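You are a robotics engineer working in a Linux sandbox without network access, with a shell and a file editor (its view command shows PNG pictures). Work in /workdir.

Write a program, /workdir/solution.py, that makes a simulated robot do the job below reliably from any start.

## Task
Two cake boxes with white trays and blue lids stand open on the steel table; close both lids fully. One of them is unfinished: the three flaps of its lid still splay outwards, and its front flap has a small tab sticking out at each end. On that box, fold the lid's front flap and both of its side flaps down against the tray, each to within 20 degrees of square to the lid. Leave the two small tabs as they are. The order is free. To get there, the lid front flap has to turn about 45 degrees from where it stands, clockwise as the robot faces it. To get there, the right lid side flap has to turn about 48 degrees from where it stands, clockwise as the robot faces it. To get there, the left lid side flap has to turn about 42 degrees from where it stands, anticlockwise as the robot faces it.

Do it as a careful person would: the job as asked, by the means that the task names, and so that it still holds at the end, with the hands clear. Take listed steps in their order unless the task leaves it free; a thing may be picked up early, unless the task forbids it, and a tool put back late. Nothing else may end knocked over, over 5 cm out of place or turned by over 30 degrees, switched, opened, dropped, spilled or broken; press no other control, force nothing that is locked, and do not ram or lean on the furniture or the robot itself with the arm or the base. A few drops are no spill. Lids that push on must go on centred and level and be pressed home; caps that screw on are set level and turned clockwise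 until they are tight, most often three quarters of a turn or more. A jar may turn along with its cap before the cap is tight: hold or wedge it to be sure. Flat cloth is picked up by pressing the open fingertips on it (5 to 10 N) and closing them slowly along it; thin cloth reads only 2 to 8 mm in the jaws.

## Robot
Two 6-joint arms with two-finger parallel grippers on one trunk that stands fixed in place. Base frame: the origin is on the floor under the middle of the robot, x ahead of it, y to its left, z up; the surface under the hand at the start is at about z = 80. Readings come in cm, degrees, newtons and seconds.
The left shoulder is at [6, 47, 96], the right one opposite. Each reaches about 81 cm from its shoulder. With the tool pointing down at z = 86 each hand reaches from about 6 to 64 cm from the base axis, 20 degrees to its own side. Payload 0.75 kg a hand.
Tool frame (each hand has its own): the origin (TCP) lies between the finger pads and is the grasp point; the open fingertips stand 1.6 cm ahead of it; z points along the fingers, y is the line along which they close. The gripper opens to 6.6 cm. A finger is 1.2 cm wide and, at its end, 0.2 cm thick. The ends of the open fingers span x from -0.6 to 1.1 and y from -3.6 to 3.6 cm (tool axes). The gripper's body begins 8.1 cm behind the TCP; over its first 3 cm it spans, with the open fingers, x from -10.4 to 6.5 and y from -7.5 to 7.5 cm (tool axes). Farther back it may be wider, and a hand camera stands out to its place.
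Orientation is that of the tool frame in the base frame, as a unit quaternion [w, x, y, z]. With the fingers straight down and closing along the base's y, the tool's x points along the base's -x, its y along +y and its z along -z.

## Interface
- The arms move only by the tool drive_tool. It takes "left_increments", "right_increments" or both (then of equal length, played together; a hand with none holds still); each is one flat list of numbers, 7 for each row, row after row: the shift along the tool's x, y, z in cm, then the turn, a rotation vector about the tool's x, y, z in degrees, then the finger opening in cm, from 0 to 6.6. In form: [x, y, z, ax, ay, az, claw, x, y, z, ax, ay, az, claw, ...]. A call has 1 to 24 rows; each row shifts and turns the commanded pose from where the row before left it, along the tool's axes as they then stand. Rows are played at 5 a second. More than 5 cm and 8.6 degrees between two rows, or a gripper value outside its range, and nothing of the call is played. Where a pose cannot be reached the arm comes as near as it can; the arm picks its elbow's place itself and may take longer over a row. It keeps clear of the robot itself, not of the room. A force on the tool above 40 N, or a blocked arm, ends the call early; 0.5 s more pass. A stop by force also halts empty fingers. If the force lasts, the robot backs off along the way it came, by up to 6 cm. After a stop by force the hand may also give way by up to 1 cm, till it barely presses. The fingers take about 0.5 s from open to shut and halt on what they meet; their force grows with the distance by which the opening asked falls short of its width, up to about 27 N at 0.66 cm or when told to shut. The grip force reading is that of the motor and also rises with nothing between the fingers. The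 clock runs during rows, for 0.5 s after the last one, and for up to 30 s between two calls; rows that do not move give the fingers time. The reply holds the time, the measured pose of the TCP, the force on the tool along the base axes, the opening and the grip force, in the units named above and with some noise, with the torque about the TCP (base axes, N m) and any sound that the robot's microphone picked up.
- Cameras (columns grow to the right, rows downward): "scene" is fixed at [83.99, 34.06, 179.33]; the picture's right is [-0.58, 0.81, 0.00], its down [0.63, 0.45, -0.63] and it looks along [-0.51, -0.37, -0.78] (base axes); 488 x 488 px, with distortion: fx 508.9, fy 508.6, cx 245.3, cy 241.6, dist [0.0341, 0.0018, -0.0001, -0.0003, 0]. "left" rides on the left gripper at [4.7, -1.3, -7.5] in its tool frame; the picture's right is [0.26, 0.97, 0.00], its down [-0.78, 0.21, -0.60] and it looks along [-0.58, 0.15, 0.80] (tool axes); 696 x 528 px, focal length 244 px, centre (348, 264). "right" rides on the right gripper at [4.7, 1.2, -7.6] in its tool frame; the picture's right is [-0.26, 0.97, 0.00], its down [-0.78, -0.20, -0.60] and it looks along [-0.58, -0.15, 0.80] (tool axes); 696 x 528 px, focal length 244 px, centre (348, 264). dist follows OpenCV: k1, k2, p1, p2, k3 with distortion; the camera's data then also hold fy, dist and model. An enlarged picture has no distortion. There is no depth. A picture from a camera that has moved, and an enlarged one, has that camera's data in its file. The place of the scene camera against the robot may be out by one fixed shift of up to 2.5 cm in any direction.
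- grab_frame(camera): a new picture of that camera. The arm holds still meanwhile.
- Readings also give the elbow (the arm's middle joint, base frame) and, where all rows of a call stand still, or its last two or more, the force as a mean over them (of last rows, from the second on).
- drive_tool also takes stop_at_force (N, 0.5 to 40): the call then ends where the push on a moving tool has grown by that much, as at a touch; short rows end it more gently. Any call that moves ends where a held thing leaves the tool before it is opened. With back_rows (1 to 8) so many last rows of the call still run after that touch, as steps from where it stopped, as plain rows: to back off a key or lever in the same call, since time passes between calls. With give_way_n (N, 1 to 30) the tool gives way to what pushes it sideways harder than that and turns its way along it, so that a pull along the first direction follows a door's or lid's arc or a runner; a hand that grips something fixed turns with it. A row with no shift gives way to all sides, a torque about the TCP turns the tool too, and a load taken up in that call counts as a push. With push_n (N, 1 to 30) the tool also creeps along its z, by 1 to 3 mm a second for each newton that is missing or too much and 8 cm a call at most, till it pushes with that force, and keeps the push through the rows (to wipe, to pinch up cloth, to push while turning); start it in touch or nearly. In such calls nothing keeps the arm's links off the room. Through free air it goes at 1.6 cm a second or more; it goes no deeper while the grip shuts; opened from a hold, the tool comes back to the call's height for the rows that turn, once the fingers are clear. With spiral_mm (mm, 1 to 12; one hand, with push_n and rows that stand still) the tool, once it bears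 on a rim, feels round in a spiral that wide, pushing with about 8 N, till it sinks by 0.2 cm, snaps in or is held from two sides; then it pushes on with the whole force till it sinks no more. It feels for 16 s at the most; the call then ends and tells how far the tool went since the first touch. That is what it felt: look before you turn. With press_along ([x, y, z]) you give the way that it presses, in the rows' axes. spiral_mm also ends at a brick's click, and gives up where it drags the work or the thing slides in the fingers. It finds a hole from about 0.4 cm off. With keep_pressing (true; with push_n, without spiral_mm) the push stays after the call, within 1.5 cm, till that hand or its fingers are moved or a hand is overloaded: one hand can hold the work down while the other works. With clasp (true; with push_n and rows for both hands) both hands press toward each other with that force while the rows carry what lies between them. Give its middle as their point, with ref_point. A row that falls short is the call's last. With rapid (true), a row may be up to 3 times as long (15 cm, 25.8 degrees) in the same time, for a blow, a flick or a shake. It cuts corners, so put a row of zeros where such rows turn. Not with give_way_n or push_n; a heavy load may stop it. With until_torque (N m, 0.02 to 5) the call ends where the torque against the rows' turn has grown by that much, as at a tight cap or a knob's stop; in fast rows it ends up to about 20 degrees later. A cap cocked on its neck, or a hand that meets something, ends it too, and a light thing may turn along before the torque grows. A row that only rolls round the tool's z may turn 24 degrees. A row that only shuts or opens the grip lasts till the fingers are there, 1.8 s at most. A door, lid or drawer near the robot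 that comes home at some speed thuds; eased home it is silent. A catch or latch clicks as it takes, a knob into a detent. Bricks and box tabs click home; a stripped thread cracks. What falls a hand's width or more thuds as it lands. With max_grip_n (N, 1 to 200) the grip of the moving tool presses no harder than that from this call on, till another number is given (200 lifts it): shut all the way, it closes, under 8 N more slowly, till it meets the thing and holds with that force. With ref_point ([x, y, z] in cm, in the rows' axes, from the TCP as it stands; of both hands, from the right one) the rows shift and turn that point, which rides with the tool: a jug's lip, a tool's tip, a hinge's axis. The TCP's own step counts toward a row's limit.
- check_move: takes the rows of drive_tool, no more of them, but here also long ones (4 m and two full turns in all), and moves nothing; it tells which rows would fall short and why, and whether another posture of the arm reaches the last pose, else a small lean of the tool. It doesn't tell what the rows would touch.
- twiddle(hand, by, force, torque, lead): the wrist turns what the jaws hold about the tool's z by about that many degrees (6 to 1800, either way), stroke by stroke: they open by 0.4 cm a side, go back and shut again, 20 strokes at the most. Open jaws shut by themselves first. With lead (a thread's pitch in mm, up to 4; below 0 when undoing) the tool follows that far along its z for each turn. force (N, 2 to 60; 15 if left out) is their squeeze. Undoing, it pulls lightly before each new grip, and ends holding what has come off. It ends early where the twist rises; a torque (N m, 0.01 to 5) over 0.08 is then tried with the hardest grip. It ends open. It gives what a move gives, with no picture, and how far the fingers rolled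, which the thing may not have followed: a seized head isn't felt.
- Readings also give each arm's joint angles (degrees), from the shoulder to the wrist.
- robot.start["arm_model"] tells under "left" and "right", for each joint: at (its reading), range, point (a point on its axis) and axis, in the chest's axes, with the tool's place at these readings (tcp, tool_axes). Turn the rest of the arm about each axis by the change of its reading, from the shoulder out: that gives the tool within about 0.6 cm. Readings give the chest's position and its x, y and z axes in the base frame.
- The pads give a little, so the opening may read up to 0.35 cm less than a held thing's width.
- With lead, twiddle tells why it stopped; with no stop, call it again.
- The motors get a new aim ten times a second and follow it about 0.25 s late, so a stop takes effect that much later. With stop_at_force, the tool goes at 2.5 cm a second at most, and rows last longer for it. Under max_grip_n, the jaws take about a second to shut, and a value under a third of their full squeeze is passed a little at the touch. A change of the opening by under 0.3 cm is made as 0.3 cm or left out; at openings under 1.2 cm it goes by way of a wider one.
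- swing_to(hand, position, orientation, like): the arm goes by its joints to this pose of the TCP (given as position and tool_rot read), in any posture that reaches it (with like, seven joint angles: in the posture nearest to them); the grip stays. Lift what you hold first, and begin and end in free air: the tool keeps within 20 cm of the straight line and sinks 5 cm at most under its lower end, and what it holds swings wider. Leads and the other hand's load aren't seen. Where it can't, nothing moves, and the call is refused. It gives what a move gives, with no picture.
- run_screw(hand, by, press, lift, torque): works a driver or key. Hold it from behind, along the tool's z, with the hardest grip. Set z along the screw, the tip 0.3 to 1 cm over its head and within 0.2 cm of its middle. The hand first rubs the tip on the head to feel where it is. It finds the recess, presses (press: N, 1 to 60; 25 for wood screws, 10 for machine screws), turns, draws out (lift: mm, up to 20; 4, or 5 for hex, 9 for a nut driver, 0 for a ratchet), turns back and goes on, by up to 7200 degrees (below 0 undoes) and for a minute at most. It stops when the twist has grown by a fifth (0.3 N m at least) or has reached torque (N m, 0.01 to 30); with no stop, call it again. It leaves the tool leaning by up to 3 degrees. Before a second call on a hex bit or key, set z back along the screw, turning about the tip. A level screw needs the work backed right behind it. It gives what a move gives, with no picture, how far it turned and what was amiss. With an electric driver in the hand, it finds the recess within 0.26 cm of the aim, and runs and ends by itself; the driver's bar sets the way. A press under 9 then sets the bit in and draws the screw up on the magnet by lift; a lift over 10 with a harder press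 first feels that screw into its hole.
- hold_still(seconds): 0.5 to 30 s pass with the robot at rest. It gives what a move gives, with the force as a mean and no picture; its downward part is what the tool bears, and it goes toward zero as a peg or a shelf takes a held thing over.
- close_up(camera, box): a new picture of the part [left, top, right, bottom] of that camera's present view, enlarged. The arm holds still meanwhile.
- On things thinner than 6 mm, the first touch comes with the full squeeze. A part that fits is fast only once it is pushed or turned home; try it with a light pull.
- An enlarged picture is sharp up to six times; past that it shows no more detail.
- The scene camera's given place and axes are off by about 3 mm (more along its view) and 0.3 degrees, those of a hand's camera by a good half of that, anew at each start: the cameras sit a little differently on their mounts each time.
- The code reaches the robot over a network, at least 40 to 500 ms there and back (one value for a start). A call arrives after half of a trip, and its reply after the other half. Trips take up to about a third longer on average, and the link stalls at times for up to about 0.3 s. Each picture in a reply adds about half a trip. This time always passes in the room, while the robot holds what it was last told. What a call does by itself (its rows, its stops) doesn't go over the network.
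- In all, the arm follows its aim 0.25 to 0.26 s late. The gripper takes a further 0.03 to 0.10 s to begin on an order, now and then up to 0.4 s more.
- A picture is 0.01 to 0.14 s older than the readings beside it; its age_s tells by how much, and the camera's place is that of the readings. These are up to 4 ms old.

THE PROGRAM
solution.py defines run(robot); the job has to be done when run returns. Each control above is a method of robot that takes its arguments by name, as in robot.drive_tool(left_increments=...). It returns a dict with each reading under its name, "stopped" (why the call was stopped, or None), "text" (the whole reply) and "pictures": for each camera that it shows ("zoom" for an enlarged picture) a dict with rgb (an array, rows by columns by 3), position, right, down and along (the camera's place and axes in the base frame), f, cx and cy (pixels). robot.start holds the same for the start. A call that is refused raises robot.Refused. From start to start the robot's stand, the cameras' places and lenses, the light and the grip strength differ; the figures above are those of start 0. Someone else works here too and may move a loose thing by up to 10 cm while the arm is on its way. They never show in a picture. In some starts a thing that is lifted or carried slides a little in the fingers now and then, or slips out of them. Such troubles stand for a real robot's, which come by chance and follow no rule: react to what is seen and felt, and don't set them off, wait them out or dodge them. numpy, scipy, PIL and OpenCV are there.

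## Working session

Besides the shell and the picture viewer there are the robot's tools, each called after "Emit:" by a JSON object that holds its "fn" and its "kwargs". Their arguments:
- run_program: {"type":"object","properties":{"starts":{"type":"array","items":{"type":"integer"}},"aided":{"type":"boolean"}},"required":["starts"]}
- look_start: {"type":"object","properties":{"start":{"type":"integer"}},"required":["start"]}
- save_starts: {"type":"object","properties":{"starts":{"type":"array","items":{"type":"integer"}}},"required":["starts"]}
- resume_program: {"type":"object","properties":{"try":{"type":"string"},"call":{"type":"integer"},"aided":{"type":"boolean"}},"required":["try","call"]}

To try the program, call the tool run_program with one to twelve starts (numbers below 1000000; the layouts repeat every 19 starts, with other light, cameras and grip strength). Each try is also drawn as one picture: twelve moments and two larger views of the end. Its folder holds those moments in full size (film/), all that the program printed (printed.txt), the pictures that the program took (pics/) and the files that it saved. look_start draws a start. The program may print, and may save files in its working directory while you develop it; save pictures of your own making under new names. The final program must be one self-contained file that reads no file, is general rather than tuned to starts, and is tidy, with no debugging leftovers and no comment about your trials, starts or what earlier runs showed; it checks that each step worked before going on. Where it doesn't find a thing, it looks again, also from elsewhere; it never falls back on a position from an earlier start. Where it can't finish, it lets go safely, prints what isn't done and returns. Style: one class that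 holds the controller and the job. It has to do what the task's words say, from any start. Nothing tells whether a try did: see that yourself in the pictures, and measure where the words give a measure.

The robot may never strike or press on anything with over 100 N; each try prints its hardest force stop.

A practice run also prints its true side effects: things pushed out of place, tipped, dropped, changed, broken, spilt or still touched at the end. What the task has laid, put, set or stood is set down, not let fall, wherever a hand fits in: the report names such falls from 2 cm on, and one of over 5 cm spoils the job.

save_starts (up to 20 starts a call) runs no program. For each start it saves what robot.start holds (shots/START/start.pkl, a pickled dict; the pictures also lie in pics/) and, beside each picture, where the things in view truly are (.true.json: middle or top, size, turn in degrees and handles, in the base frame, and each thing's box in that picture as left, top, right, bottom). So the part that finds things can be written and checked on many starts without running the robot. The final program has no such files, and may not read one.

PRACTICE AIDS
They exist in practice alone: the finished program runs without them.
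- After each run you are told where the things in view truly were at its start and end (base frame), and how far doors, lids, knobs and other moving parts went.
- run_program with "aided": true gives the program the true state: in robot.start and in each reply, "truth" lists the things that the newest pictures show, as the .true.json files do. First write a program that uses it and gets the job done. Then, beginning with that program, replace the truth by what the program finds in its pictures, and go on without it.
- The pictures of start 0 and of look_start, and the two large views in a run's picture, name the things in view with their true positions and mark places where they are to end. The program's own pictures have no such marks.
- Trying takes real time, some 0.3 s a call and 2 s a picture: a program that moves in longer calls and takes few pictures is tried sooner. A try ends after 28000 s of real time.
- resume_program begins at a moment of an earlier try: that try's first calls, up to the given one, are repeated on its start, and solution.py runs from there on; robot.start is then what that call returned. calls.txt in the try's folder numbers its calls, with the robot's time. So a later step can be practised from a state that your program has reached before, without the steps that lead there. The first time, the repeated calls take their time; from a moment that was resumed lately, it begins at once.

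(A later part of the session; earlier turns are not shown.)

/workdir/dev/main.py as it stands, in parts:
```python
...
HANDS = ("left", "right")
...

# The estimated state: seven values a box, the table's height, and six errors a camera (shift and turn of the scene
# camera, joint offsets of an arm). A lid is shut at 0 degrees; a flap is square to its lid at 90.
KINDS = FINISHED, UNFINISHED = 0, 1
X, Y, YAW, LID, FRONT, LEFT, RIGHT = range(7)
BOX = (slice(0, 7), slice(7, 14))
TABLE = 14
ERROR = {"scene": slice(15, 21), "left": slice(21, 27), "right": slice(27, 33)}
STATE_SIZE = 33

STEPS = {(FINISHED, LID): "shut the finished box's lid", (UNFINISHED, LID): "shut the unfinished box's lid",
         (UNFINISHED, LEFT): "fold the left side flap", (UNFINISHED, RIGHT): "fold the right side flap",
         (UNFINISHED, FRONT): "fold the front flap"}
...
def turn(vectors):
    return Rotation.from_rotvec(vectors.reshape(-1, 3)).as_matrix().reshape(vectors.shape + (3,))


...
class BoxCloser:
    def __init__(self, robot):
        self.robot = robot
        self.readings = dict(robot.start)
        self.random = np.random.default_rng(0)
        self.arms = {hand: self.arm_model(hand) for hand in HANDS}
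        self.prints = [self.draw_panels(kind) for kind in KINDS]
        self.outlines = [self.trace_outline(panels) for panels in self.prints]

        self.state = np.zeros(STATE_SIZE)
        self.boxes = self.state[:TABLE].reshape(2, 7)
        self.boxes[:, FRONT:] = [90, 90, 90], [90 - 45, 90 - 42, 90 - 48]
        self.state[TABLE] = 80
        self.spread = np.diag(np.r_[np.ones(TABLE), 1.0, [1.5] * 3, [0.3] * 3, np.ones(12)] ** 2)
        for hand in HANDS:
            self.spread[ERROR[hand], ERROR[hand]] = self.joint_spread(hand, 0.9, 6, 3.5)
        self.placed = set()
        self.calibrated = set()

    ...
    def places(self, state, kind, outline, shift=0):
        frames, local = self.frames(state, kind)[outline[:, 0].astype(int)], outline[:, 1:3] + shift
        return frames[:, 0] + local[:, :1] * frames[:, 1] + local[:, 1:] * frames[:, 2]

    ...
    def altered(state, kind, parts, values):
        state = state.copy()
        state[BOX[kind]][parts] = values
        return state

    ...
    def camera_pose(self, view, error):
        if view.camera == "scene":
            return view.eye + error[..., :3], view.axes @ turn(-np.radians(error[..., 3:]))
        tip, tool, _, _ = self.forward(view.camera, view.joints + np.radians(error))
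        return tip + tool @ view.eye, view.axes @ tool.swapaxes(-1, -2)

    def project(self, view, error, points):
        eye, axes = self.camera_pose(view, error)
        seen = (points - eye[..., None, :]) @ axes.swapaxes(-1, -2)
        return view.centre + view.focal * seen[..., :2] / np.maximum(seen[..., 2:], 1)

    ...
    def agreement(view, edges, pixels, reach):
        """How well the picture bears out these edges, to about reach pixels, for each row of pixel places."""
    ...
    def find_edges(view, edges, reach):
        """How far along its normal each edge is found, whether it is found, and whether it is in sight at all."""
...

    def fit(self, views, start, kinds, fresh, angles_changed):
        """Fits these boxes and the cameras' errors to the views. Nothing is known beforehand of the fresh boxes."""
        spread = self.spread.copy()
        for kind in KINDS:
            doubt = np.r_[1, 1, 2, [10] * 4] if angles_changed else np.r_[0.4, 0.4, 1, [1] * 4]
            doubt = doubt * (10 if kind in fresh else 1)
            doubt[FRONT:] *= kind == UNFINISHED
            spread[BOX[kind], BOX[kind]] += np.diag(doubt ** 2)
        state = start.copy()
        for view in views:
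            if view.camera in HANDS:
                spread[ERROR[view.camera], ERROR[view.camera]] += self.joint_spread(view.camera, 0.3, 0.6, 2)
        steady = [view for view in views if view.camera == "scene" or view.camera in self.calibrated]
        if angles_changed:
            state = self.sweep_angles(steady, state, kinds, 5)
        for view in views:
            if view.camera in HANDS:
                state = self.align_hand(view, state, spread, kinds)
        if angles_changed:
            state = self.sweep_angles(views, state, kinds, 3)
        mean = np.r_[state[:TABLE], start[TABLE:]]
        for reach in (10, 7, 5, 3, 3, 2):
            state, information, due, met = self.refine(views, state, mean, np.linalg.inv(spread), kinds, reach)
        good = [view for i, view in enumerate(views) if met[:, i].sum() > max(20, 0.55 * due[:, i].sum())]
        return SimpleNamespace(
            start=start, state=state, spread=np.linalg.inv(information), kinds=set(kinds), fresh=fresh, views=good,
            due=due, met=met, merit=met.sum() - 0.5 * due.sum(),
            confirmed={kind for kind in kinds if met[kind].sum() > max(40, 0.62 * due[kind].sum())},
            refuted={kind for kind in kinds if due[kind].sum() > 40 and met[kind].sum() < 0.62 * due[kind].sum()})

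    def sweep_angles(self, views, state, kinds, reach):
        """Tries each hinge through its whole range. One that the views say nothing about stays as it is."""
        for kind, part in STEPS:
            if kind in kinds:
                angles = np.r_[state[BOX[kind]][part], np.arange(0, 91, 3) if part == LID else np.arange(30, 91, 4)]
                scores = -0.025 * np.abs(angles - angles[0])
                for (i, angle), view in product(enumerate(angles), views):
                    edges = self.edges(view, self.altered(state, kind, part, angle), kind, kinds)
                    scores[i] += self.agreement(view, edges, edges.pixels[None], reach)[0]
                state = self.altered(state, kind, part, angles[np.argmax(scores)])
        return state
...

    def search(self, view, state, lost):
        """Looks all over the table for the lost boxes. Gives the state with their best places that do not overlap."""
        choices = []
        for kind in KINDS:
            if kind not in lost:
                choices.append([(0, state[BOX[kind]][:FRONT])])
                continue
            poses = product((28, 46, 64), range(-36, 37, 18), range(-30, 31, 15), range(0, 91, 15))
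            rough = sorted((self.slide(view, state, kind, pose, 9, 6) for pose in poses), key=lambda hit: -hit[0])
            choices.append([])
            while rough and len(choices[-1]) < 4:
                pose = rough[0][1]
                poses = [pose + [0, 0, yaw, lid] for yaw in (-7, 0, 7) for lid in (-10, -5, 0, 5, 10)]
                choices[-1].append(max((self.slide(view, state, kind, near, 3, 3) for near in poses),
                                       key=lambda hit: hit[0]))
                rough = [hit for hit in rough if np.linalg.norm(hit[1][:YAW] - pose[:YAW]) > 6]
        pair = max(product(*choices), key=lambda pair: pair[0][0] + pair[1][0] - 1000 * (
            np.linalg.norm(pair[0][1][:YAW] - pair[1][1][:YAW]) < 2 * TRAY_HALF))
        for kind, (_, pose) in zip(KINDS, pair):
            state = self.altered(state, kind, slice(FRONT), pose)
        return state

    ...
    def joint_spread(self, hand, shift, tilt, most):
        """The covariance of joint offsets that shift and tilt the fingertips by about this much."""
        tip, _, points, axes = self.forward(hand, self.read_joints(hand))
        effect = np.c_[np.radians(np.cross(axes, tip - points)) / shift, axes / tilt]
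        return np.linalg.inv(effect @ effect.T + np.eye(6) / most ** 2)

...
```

```bash
cd /workdir && python3 -c "
import cv2,numpy as np
cv2.imwrite('m.png',np.vstack([cv2.imread('dev/o/%s.png'%n) for n in 'start0_0 start3_0 start6_0 start11_0 start6_10 start5_13'.split()]))"
```

```text
(no output)
```

View /workdir/m.png

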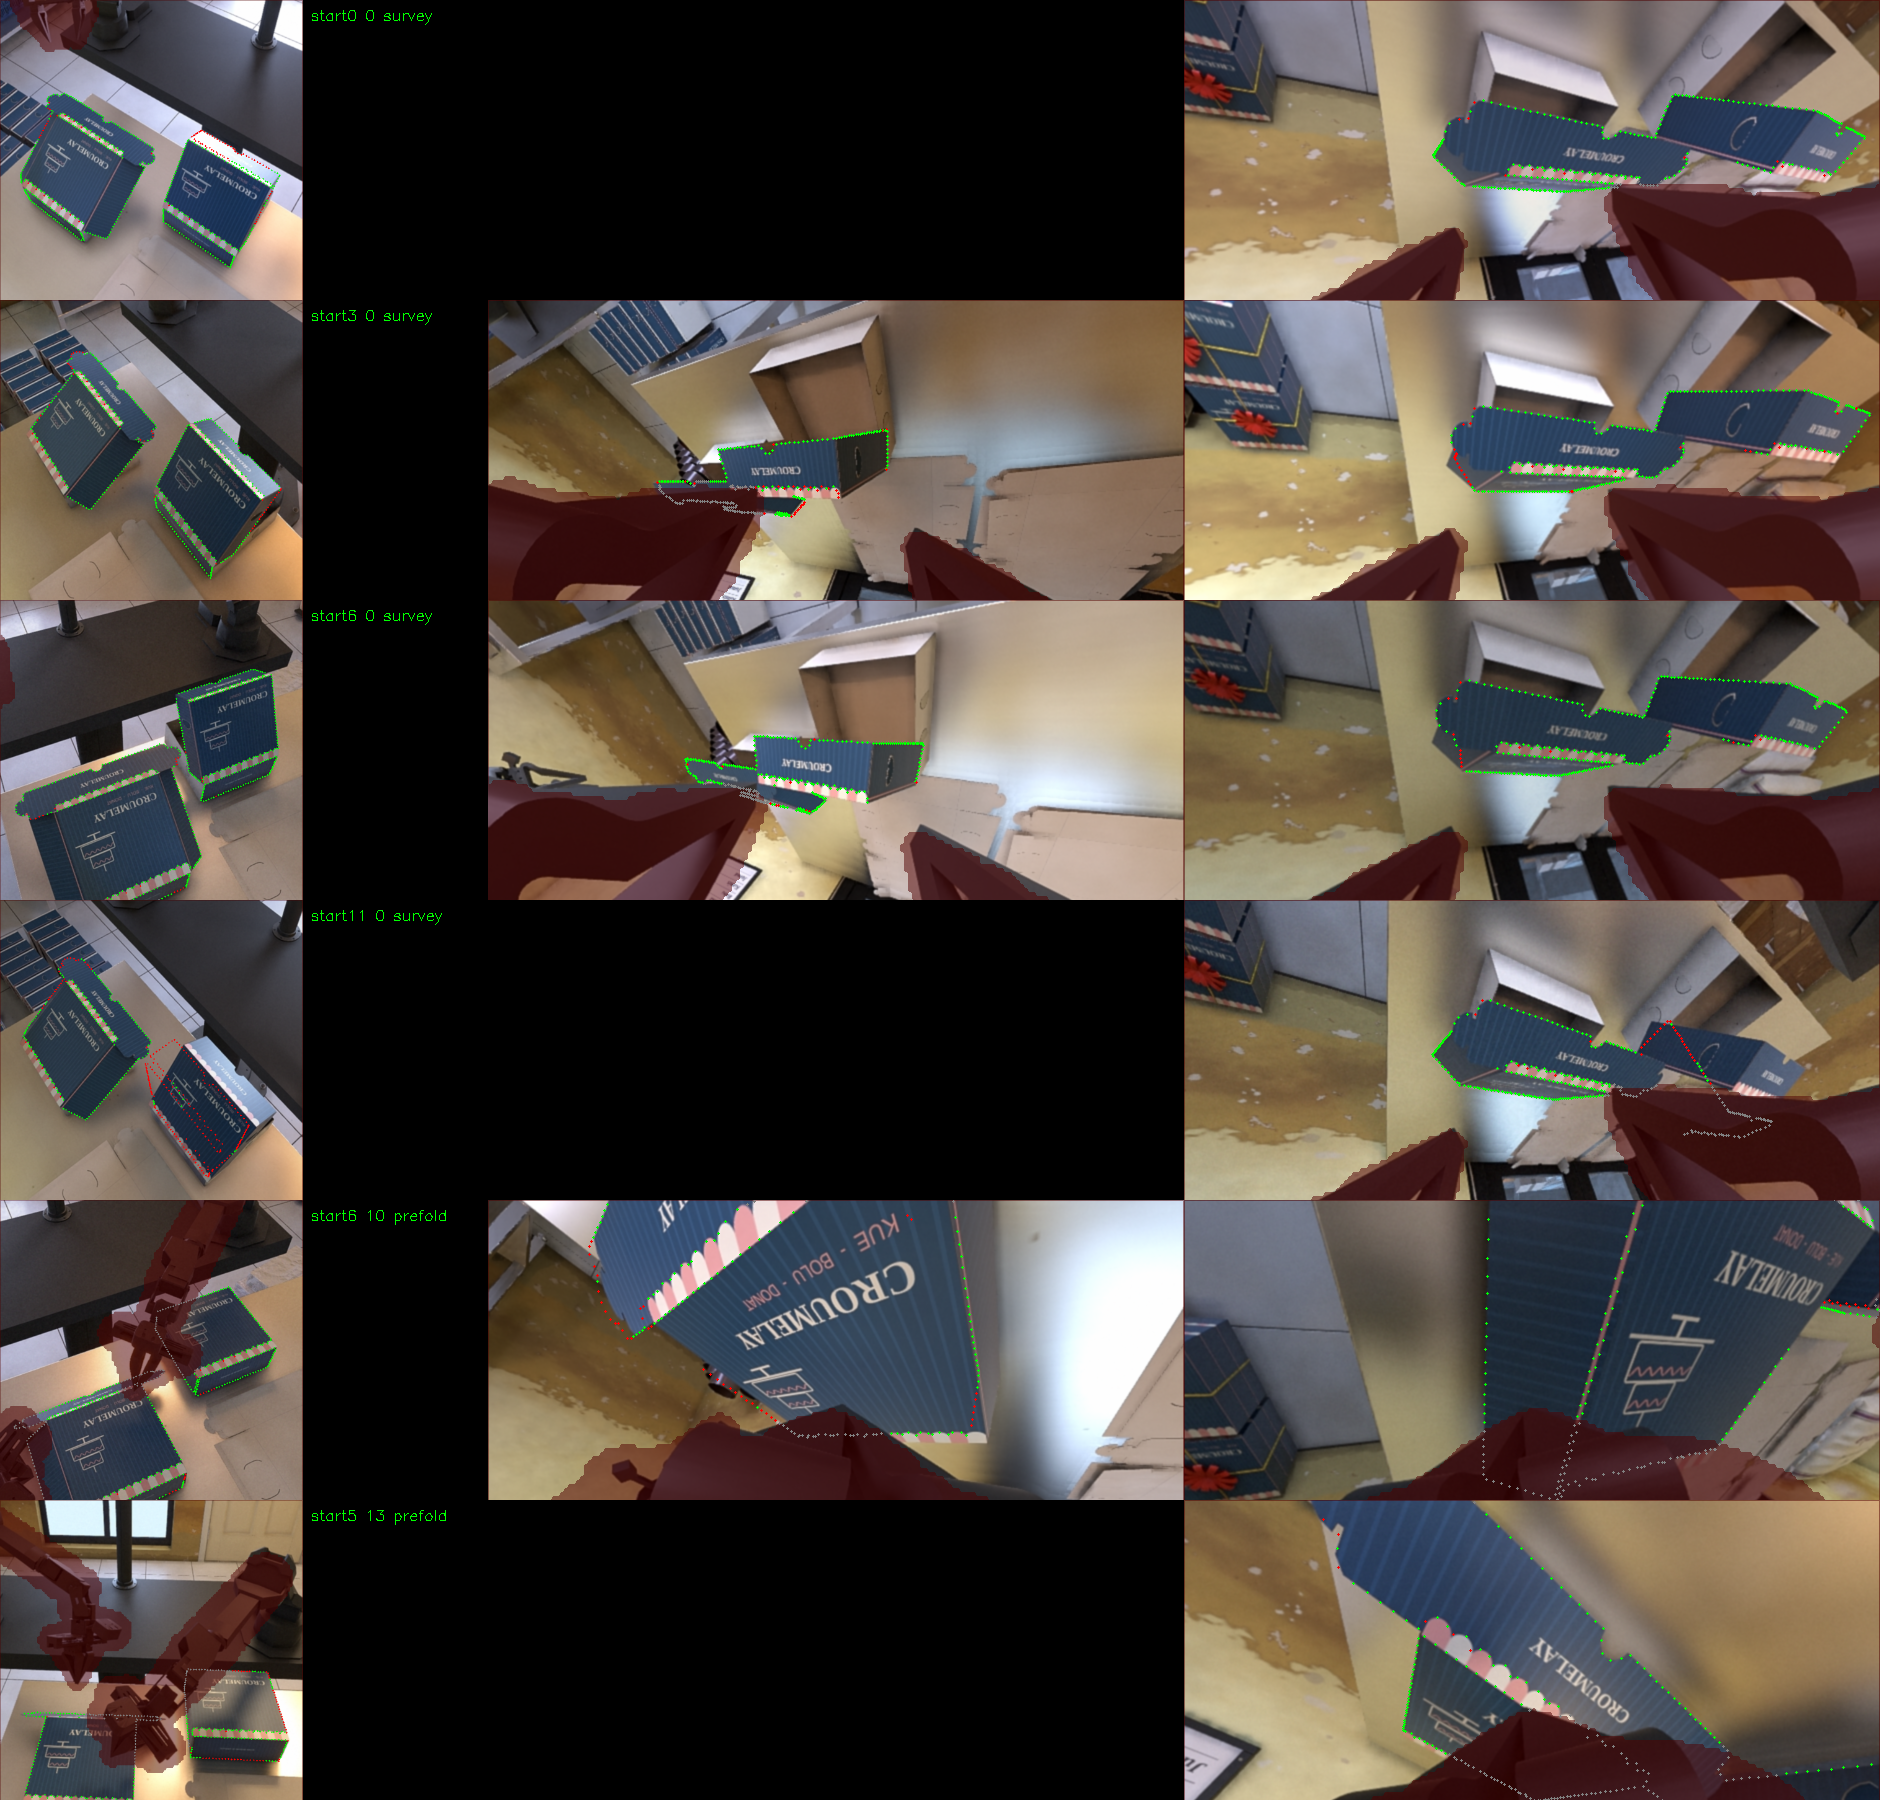

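```bash
cd /workdir && python3 - <<'E'
s=open('dev/main.py').read()
s=s.replace('''# The estimated state: seven values a box, the table's height, and six errors a camera (shift and turn of the scene
# camera, joint offsets of an arm). A lid is shut at 0 degrees; a flap is square to its lid at 90.''','''# The estimated state: seven values a box, the table's height, the scene camera's shift and each arm's joint offsets.
# A lid is shut at 0 degrees; a flap is square to its lid at 90.''')
s=s.replace('''ERROR = {"scene": slice(15, 21), "left": slice(21, 27), "right": slice(27, 33)}
STATE_SIZE = 33''','''ERROR = {"scene": slice(15, 18), "left": slice(18, 24), "right": slice(24, 30)}
STATE_SIZE = 30''')
s=s.replace("np.diag(np.r_[np.ones(TABLE), 1.0, [1.5] * 3, [0.3] * 3, np.ones(12)] ** 2)","np.eye(STATE_SIZE)\n        self.spread[ERROR[\"scene\"], ERROR[\"scene\"]] *= 1.5 ** 2")
s=s.replace("return view.eye + error[..., :3], view.axes @ turn(-np.radians(error[..., 3:]))","return view.eye + error, view.axes")
old=s[s.index("    def fit(self, views"):s.index("    def search(self")]
new='''    def fit(self, views, start, kinds, fresh, angles_changed):
        """Fits these boxes and the cameras' errors to the views. Nothing is known beforehand of the fresh boxes."""
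        spread = self.loosened(views, fresh, angles_changed)
        prior = np.linalg.inv(spread)
        state = start
        if angles_changed:
            steady = [view for view in views if view.camera == "scene" or view.camera in self.calibrated]
            state = self.sweep_angles(steady, state, kinds - fresh, 5)
        mean = state
        for count, view in enumerate(views, 1):
            guesses = self.guess_offsets(view, state, spread, kinds) if view.camera in HANDS else [state]
            fits = [self.refine(views[:count], guess, mean, prior, kinds) for guess in guesses]
            fit = max(fits, key=lambda one: one.merit)
            state = fit.state
        if angles_changed:
            state = self.sweep_angles(fit.views, state, kinds, 3)
            fit = self.refine(views, state, np.r_[state[:TABLE], mean[TABLE:]], prior, kinds)
        fit.start, fit.kinds, fit.fresh = start, set(kinds), fresh
        return fit

    def loosened(self, views, fresh, angles_changed):
        """The state's covariance, with what may have changed since the last look added."""
        spread = self.spread.copy()
        for kind in KINDS:
            doubt = np.r_[1, 1, 2, [6] * 4] if angles_changed else np.r_[0.4, 0.4, 1, [1] * 4]
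            doubt[:LID] *= 10 if kind in fresh else 1
            doubt[FRONT:] *= kind == UNFINISHED
            spread[BOX[kind], BOX[kind]] += np.diag(doubt ** 2)
        for hand in {view.camera for view in views} & set(HANDS):
            spread[ERROR[hand], ERROR[hand]] += self.joint_spread(hand, 0.35, 0.6, 2)
        return spread

    def sweep_angles(self, views, state, kinds, reach):
        """Tries each hinge through its whole range. One that the views say nothing about stays as it is."""
        for kind, part in STEPS:
            if kind in kinds:
                angles = np.r_[state[BOX[kind]][part], np.arange(0, 91, 3) if part == LID else np.arange(30, 91, 4)]
                scores = -0.04 * np.abs(angles - angles[0])
                for (i, angle), view in product(enumerate(angles), views):
                    edges = self.edges(view, self.altered(state, kind, part, angle), kind, kinds)
                    scores[i] += self.agreement(view, edges, edges.pixels[None], reach)[0]
                state = self.altered(state, kind, part, angles[np.argmax(scores)])
        return state

    def guess_offsets(self, view, state, spread, kinds):
        """A few states whose joint offsets, drawn as widely as they are in doubt, lay the model on a hand's picture."""
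        where = ERROR[view.camera]
        outlines = [self.edges(view, state, kind, kinds) for kind in kinds]

        def best_near(centre, width, count, reach):
            errors = centre + width * self.random.multivariate_normal(np.zeros(6), spread[where, where], count)
            scores = np.zeros(count)
            for edges in outlines:
                scores += self.agreement(view, edges, self.project(view, errors, edges.points), reach)
            return errors[np.argmax(scores)]

        guesses = [state]
        for _ in range(2 if view.camera in self.calibrated else 6):
            guesses.append(state.copy())
            guesses[-1][where] = best_near(best_near(state[where], 1.7, 1500, 9), 0.3, 700, 4)
        return guesses

    def refine(self, views, state, mean, prior, kinds):
        """Draws the model onto the edges nearby, by robust Gauss-Newton steps, and judges the outcome."""
        for reach in (10, 7, 5, 3, 2):
            slope, gap, weight, due, met = self.measure(views, state, kinds, reach)
            step = np.zeros(STATE_SIZE)
            for scale in (reach / 2, reach / 3, reach / 4):
                trust = weight / (1 + ((gap - slope @ step) / max(scale, 0.7)) ** 2) ** 2
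                information = slope.T @ (trust[:, None] * slope) + prior
                step = np.linalg.solve(information, slope.T @ (trust * gap) + prior @ (mean - state))
            state = state + step
        return SimpleNamespace(
            state=state, spread=np.linalg.inv(information), due=due, met=met,
            merit=met.sum() - 0.5 * due.sum() - 0.5 * (state - mean) @ prior @ (state - mean),
            views=[view for i, view in enumerate(views) if met[:, i].sum() > max(20, 0.62 * due[:, i].sum())],
            confirmed={kind for kind in kinds if met[kind].sum() > max(40, 0.62 * due[kind].sum())},
            refuted={kind for kind in kinds if due[kind].sum() > 40 and met[kind].sum() < 0.62 * due[kind].sum()})

    def measure(self, views, state, kinds, reach):
        """Slopes, gaps and weights of the edges found; and, by box and view, how many are due and how many met."""
        slopes, gaps, weights = [np.zeros((0, STATE_SIZE))], [[]], [[]]
        due, met = np.zeros((2, len(KINDS), len(views)))
        for kind, (i, view) in product(kinds, enumerate(views)):
            edges, where = self.edges(view, state, kind, kinds), ERROR[view.camera]
            if not len(edges.outline):
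                continue
            gap, found, in_sight = self.find_edges(view, edges, reach)
            due[kind, i], met[kind, i] = in_sight.sum(), np.sum(found & (np.abs(gap) < 1.5))
            free = np.r_[BOX[kind], TABLE, where]
            nudged = state + 0.01 * np.eye(STATE_SIZE)[free]
            points = np.array([self.places(one, kind, edges.outline) for one in nudged])
            moves = self.project(view, nudged[:, where], points) - edges.pixels
            slope = np.zeros((len(gap), STATE_SIZE))
            slope[:, free] = np.sum(moves * edges.normals, -1).T / 0.01
            slopes.append(slope[found])
            gaps.append(gap[found])
            weights.append(edges.weights[found] / 4)
        return np.concatenate(slopes), np.concatenate(gaps), np.concatenate(weights), due, met

'''
s=s.replace(old,new)
s=s.replace("        state = start\n        if angles_changed:\n            steady","        state, fit = start, self.refine([], start, start, prior, kinds)\n        if angles_changed:\n            steady")
open('dev/main.py','w').write(s)
E
export OMP_NUM_THREADS=1 OPENBLAS_NUM_THREADS=1; rm dev/o/*; time (python3 dev/to2.py 008_start0 008_start5 009_start1 009_start2 > a.txt &  python3 dev/to2.py 009_start3 009_start6 009_start7 009_start11 > b.txt; wait); cat a.txt b.txt
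```

```text
008_start0 0 survey  2 3 [-0.4 -0.3  0.1  0.5] [-0.4 -0.1 -0.   0.5  0.1 -1.4  0.1] 79.7 ['scene', 'left', 'right'] [85 91 96] jump 0.0
008_start0 1 prelid  2 1 [ 0.1 -0.4  0.   0.9] [ 0.  -0.2 -0.1  0.5  0.  -1.2 -0. ] 79.9 ['scene', 'left'] [93 98] jump 1.4
008_start0 end [ 0.6  0.  -0.1  0.1] [ 0.6  0.1  0.   0.5 -0.4 -0.7 -0.3] 80.0
008_start5 0 survey  2 4 [0.2 1.9 0.2 0.3] [ 0.1 -2.2  0.1 -0.  -1.1 -0.9 -0.5] 79.8 ['scene', 'left', 'right'] [77 74 68] jump 0.0
008_start5 1 prelid  2 1 [ 0.3  1.6 -0.   0.1] [ 0.3 -2.6  0.1 -0.1 -1.4 -0.9 -0.6] 79.7 ['scene', 'left'] [78 91] jump 1.1
008_start5 2 lidA-   2 2 [ 0.  -2.6  0.2 -0.2] [ 0.  -2.4  0.1 -0.1 -1.4 -0.6 -0.9] 79.6 ['scene', 'left'] [86 63] jump 0.0
008_start5 3 lidA    2 1 [ 0.  -2.5  0.  -0.6] [-0.  -2.4  0.1  0.4 -0.7 -0.5 -0.7] 79.6 ['scene', 'left'] [83 65] jump 0.0
008_start5 4 prelid  2 1 [ 0.1 -2.3  0.1 -0.4] [ 0.1 -2.1 -0.3  0.8 -0.6 -0.2 -0.7] 79.6 ['scene', 'right'] [80 94] jump 1.2
008_start5 7 prefold 2 2 [ 0.6 -1.8  0.1 -0.8] [ 0.5 -1.5 -0.1  0.1 -0.2 -0.9  0. ] 79.7 ['scene', 'left', 'right'] [80 95] jump 0.9
008_start5 10 prefold 2 1 [ 0.4 -1.4  0.1 -0.4] [ 0.2 -1.2 -0.3 -0.5 -0.2 -0.8 -1.7] 79.8 ['scene', 'right', 'left'] [79 96 81] jump 1.6
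008_start5 13 prefold 2 2 [ 0.3 -1.3  0.  -1.2] [ 0.2 -1.1  0.1  0.2 -0.6 -0.8 -1.2] 80.1 ['scene', 'right', 'left'] [80 94] jump 0.4
008_start5 end [ 0.3 -1.3  0.  -0.5] [ 0.2 -1.1  0.1 -0.3 -0.2 -0.7 -0.7] 80.2
009_start1 end [-0.2 -0.2 -0.3  0.4] [-0.3 -0.2  0.   0.5 -0.2 -1.   0.5] 79.8
009_start2 0 survey  2 2 [-0.2 -0.1 -0.1  0.3] [-0.3  0.1 -0.   0.3  0.1 -1.1  0.4] 79.8 ['scene', 'left', 'right'] [87 96 96] jump 0.0
009_start2 end [-0.1 -0.3 -0.1 -0.3] [-0.2 -0.1 -0.2  0.5  0.  -0.6 -0.2] 80.0
009_start3 0 survey  2 1 [-0.4 -0.7  0.   0.2] [-0.4 -0.6  0.   0.2 -0.4 -2.1  5.2] 80.0 ['scene', 'left', 'right'] [89 87 94] jump 0.0
009_start3 1 prelid  2 1 [ 0.3 -0.5  0.1  0.4] [ 0.2 -0.4 -0.   0.3 -0.4 -1.8  4.9] 79.9 ['scene', 'left'] [ 86 100] jump 1.9
009_start3 2 lidA-   2 1 [ 0.5 -0.4 -0.2  0.4] [ 0.4 -0.1  0.   0.1 -0.7  1.5  4.9] 79.9 ['scene', 'left'] [90 97] jump 0.0
009_start3 3 lidA    2 1 [ 0.6 -0.3 -0.   0.2] [ 0.5 -0.   0.   0.1 -0.6  0.3  5. ] 79.9 ['scene', 'left'] [91 98] jump 0.0
009_start3 end [ 0.2 -0.5  0.  -0.1] [ 0.2 -0.3 -0.1  0.7 -0.5 -0.8 -0.5] 80.0
009_start6 0 survey  2 1 [-0.3 -0.4  0.1  0.4] [-0.4 -0.3  0.1  0.5  0.1 -0.5 46.3] 79.8 ['scene', 'left', 'right'] [95 92 94] jump 0.0
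009_start6 1 prelid  2 1 [-0.6 -0.3  0.1  0.3] [-0.7 -0.2  0.   0.2 -0.1 -0.4 45.6] 79.7 ['scene', 'left'] [94 94] jump 0.5
009_start6 2 lidA-   2 1 [-0.6 -0.3  0.1  0.3] [-0.7 -0.2  0.   0.2 -0.2 -0.1 45.4] 79.7 ['scene', 'left'] [94 96] jump 0.0
009_start6 3 lidA    2 1 [-0.7 -0.3  0.1  0.1] [-0.7 -0.2 -0.   0.3 -0.  25.2 45.7] 79.7 ['scene', 'left'] [92 87] jump 0.0
009_start6 4 prelid  2 1 [-0.4  0.   0.   0.1] [-0.4  0.1  0.   0.9  0.4 25.1 45.5] 79.7 ['scene', 'right'] [91 93] jump 0.8
009_start6 7 prefold 2 1 [-0.1  0.1 -0.   0.1] [-0.2  0.3 -0.   0.1 -0.3 -0.5 -0.7] 79.6 ['scene', 'left', 'right'] [94 86 92] jump 1.0
009_start6 10 prefold 2 1 [ 0.1  0.2 -0.  -0. ] [ 0.   0.3 -0.1  0.3 -0.3 -1.  -1.3] 79.6 ['scene', 'right', 'left'] [93 89 72] jump 0.9
009_start6 end [ 0.1  0.2 -0.   0. ] [ 0.1  0.3  0.   0.5 -0.  -1.1  0.7] 79.9
009_start7 end [ 0.5 -0.2 -0.1 -0.2] [ 0.4 -0.   0.   0.3  0.  -0.5 -0.3] 79.9
009_start11 0 survey  1 5 [-0.5 -2.   7.  -4.6] [-0.4  0.2  0.1  0.2  0.5 -0.4  0.3] 79.8 ['scene', 'left', 'right'] [82 93] jump 0.0
009_start11 1 prelid  2 2 [ 0.  -0.2  0.3  0.5] [-0.   0.8 -0.   0.4 -1.   1.   8.2] 80.3 ['scene', 'left'] [77 92] jump 3.0
009_start11 2 lidA-   2 1 [0.8 0.  0.1 0.8] [ 0.8  0.3  0.1 -0.  -0.8 -0.2  7.7] 80.3 ['scene', 'left'] [87 91] jump 0.0
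009_start11 3 lidA    2 1 [1.  0.2 0.1 0.6] [ 1.   0.4  0.1 -0.1 -0.7 -0.3  7.7] 80.3 ['scene', 'left'] [87 94] jump 0.0
009_start11 4 prelid  2 1 [ 0.5 -0.3  0.   0.2] [ 0.5 -0.2  0.  -0.3 -0.7 -1.   0.3] 80.2 ['scene', 'right'] [90 98] jump 1.5
009_start11 10 prefold 2 1 [ 0.4 -0.5  0.  -0.2] [ 0.4 -0.4  0.1  0.2 -0.2 -0.7 -0.2] 80.2 ['scene', 'right', 'left'] [97 96 87] jump 1.1
009_start11 end [ 0.4 -0.6  0.1 -0.5] [ 0.4 -0.4 -0.1  0.4 -0.4 -0.8 -0.7] 80.1
real	2m39.730s
user	5m1.786s
sys	0m1.879s
```

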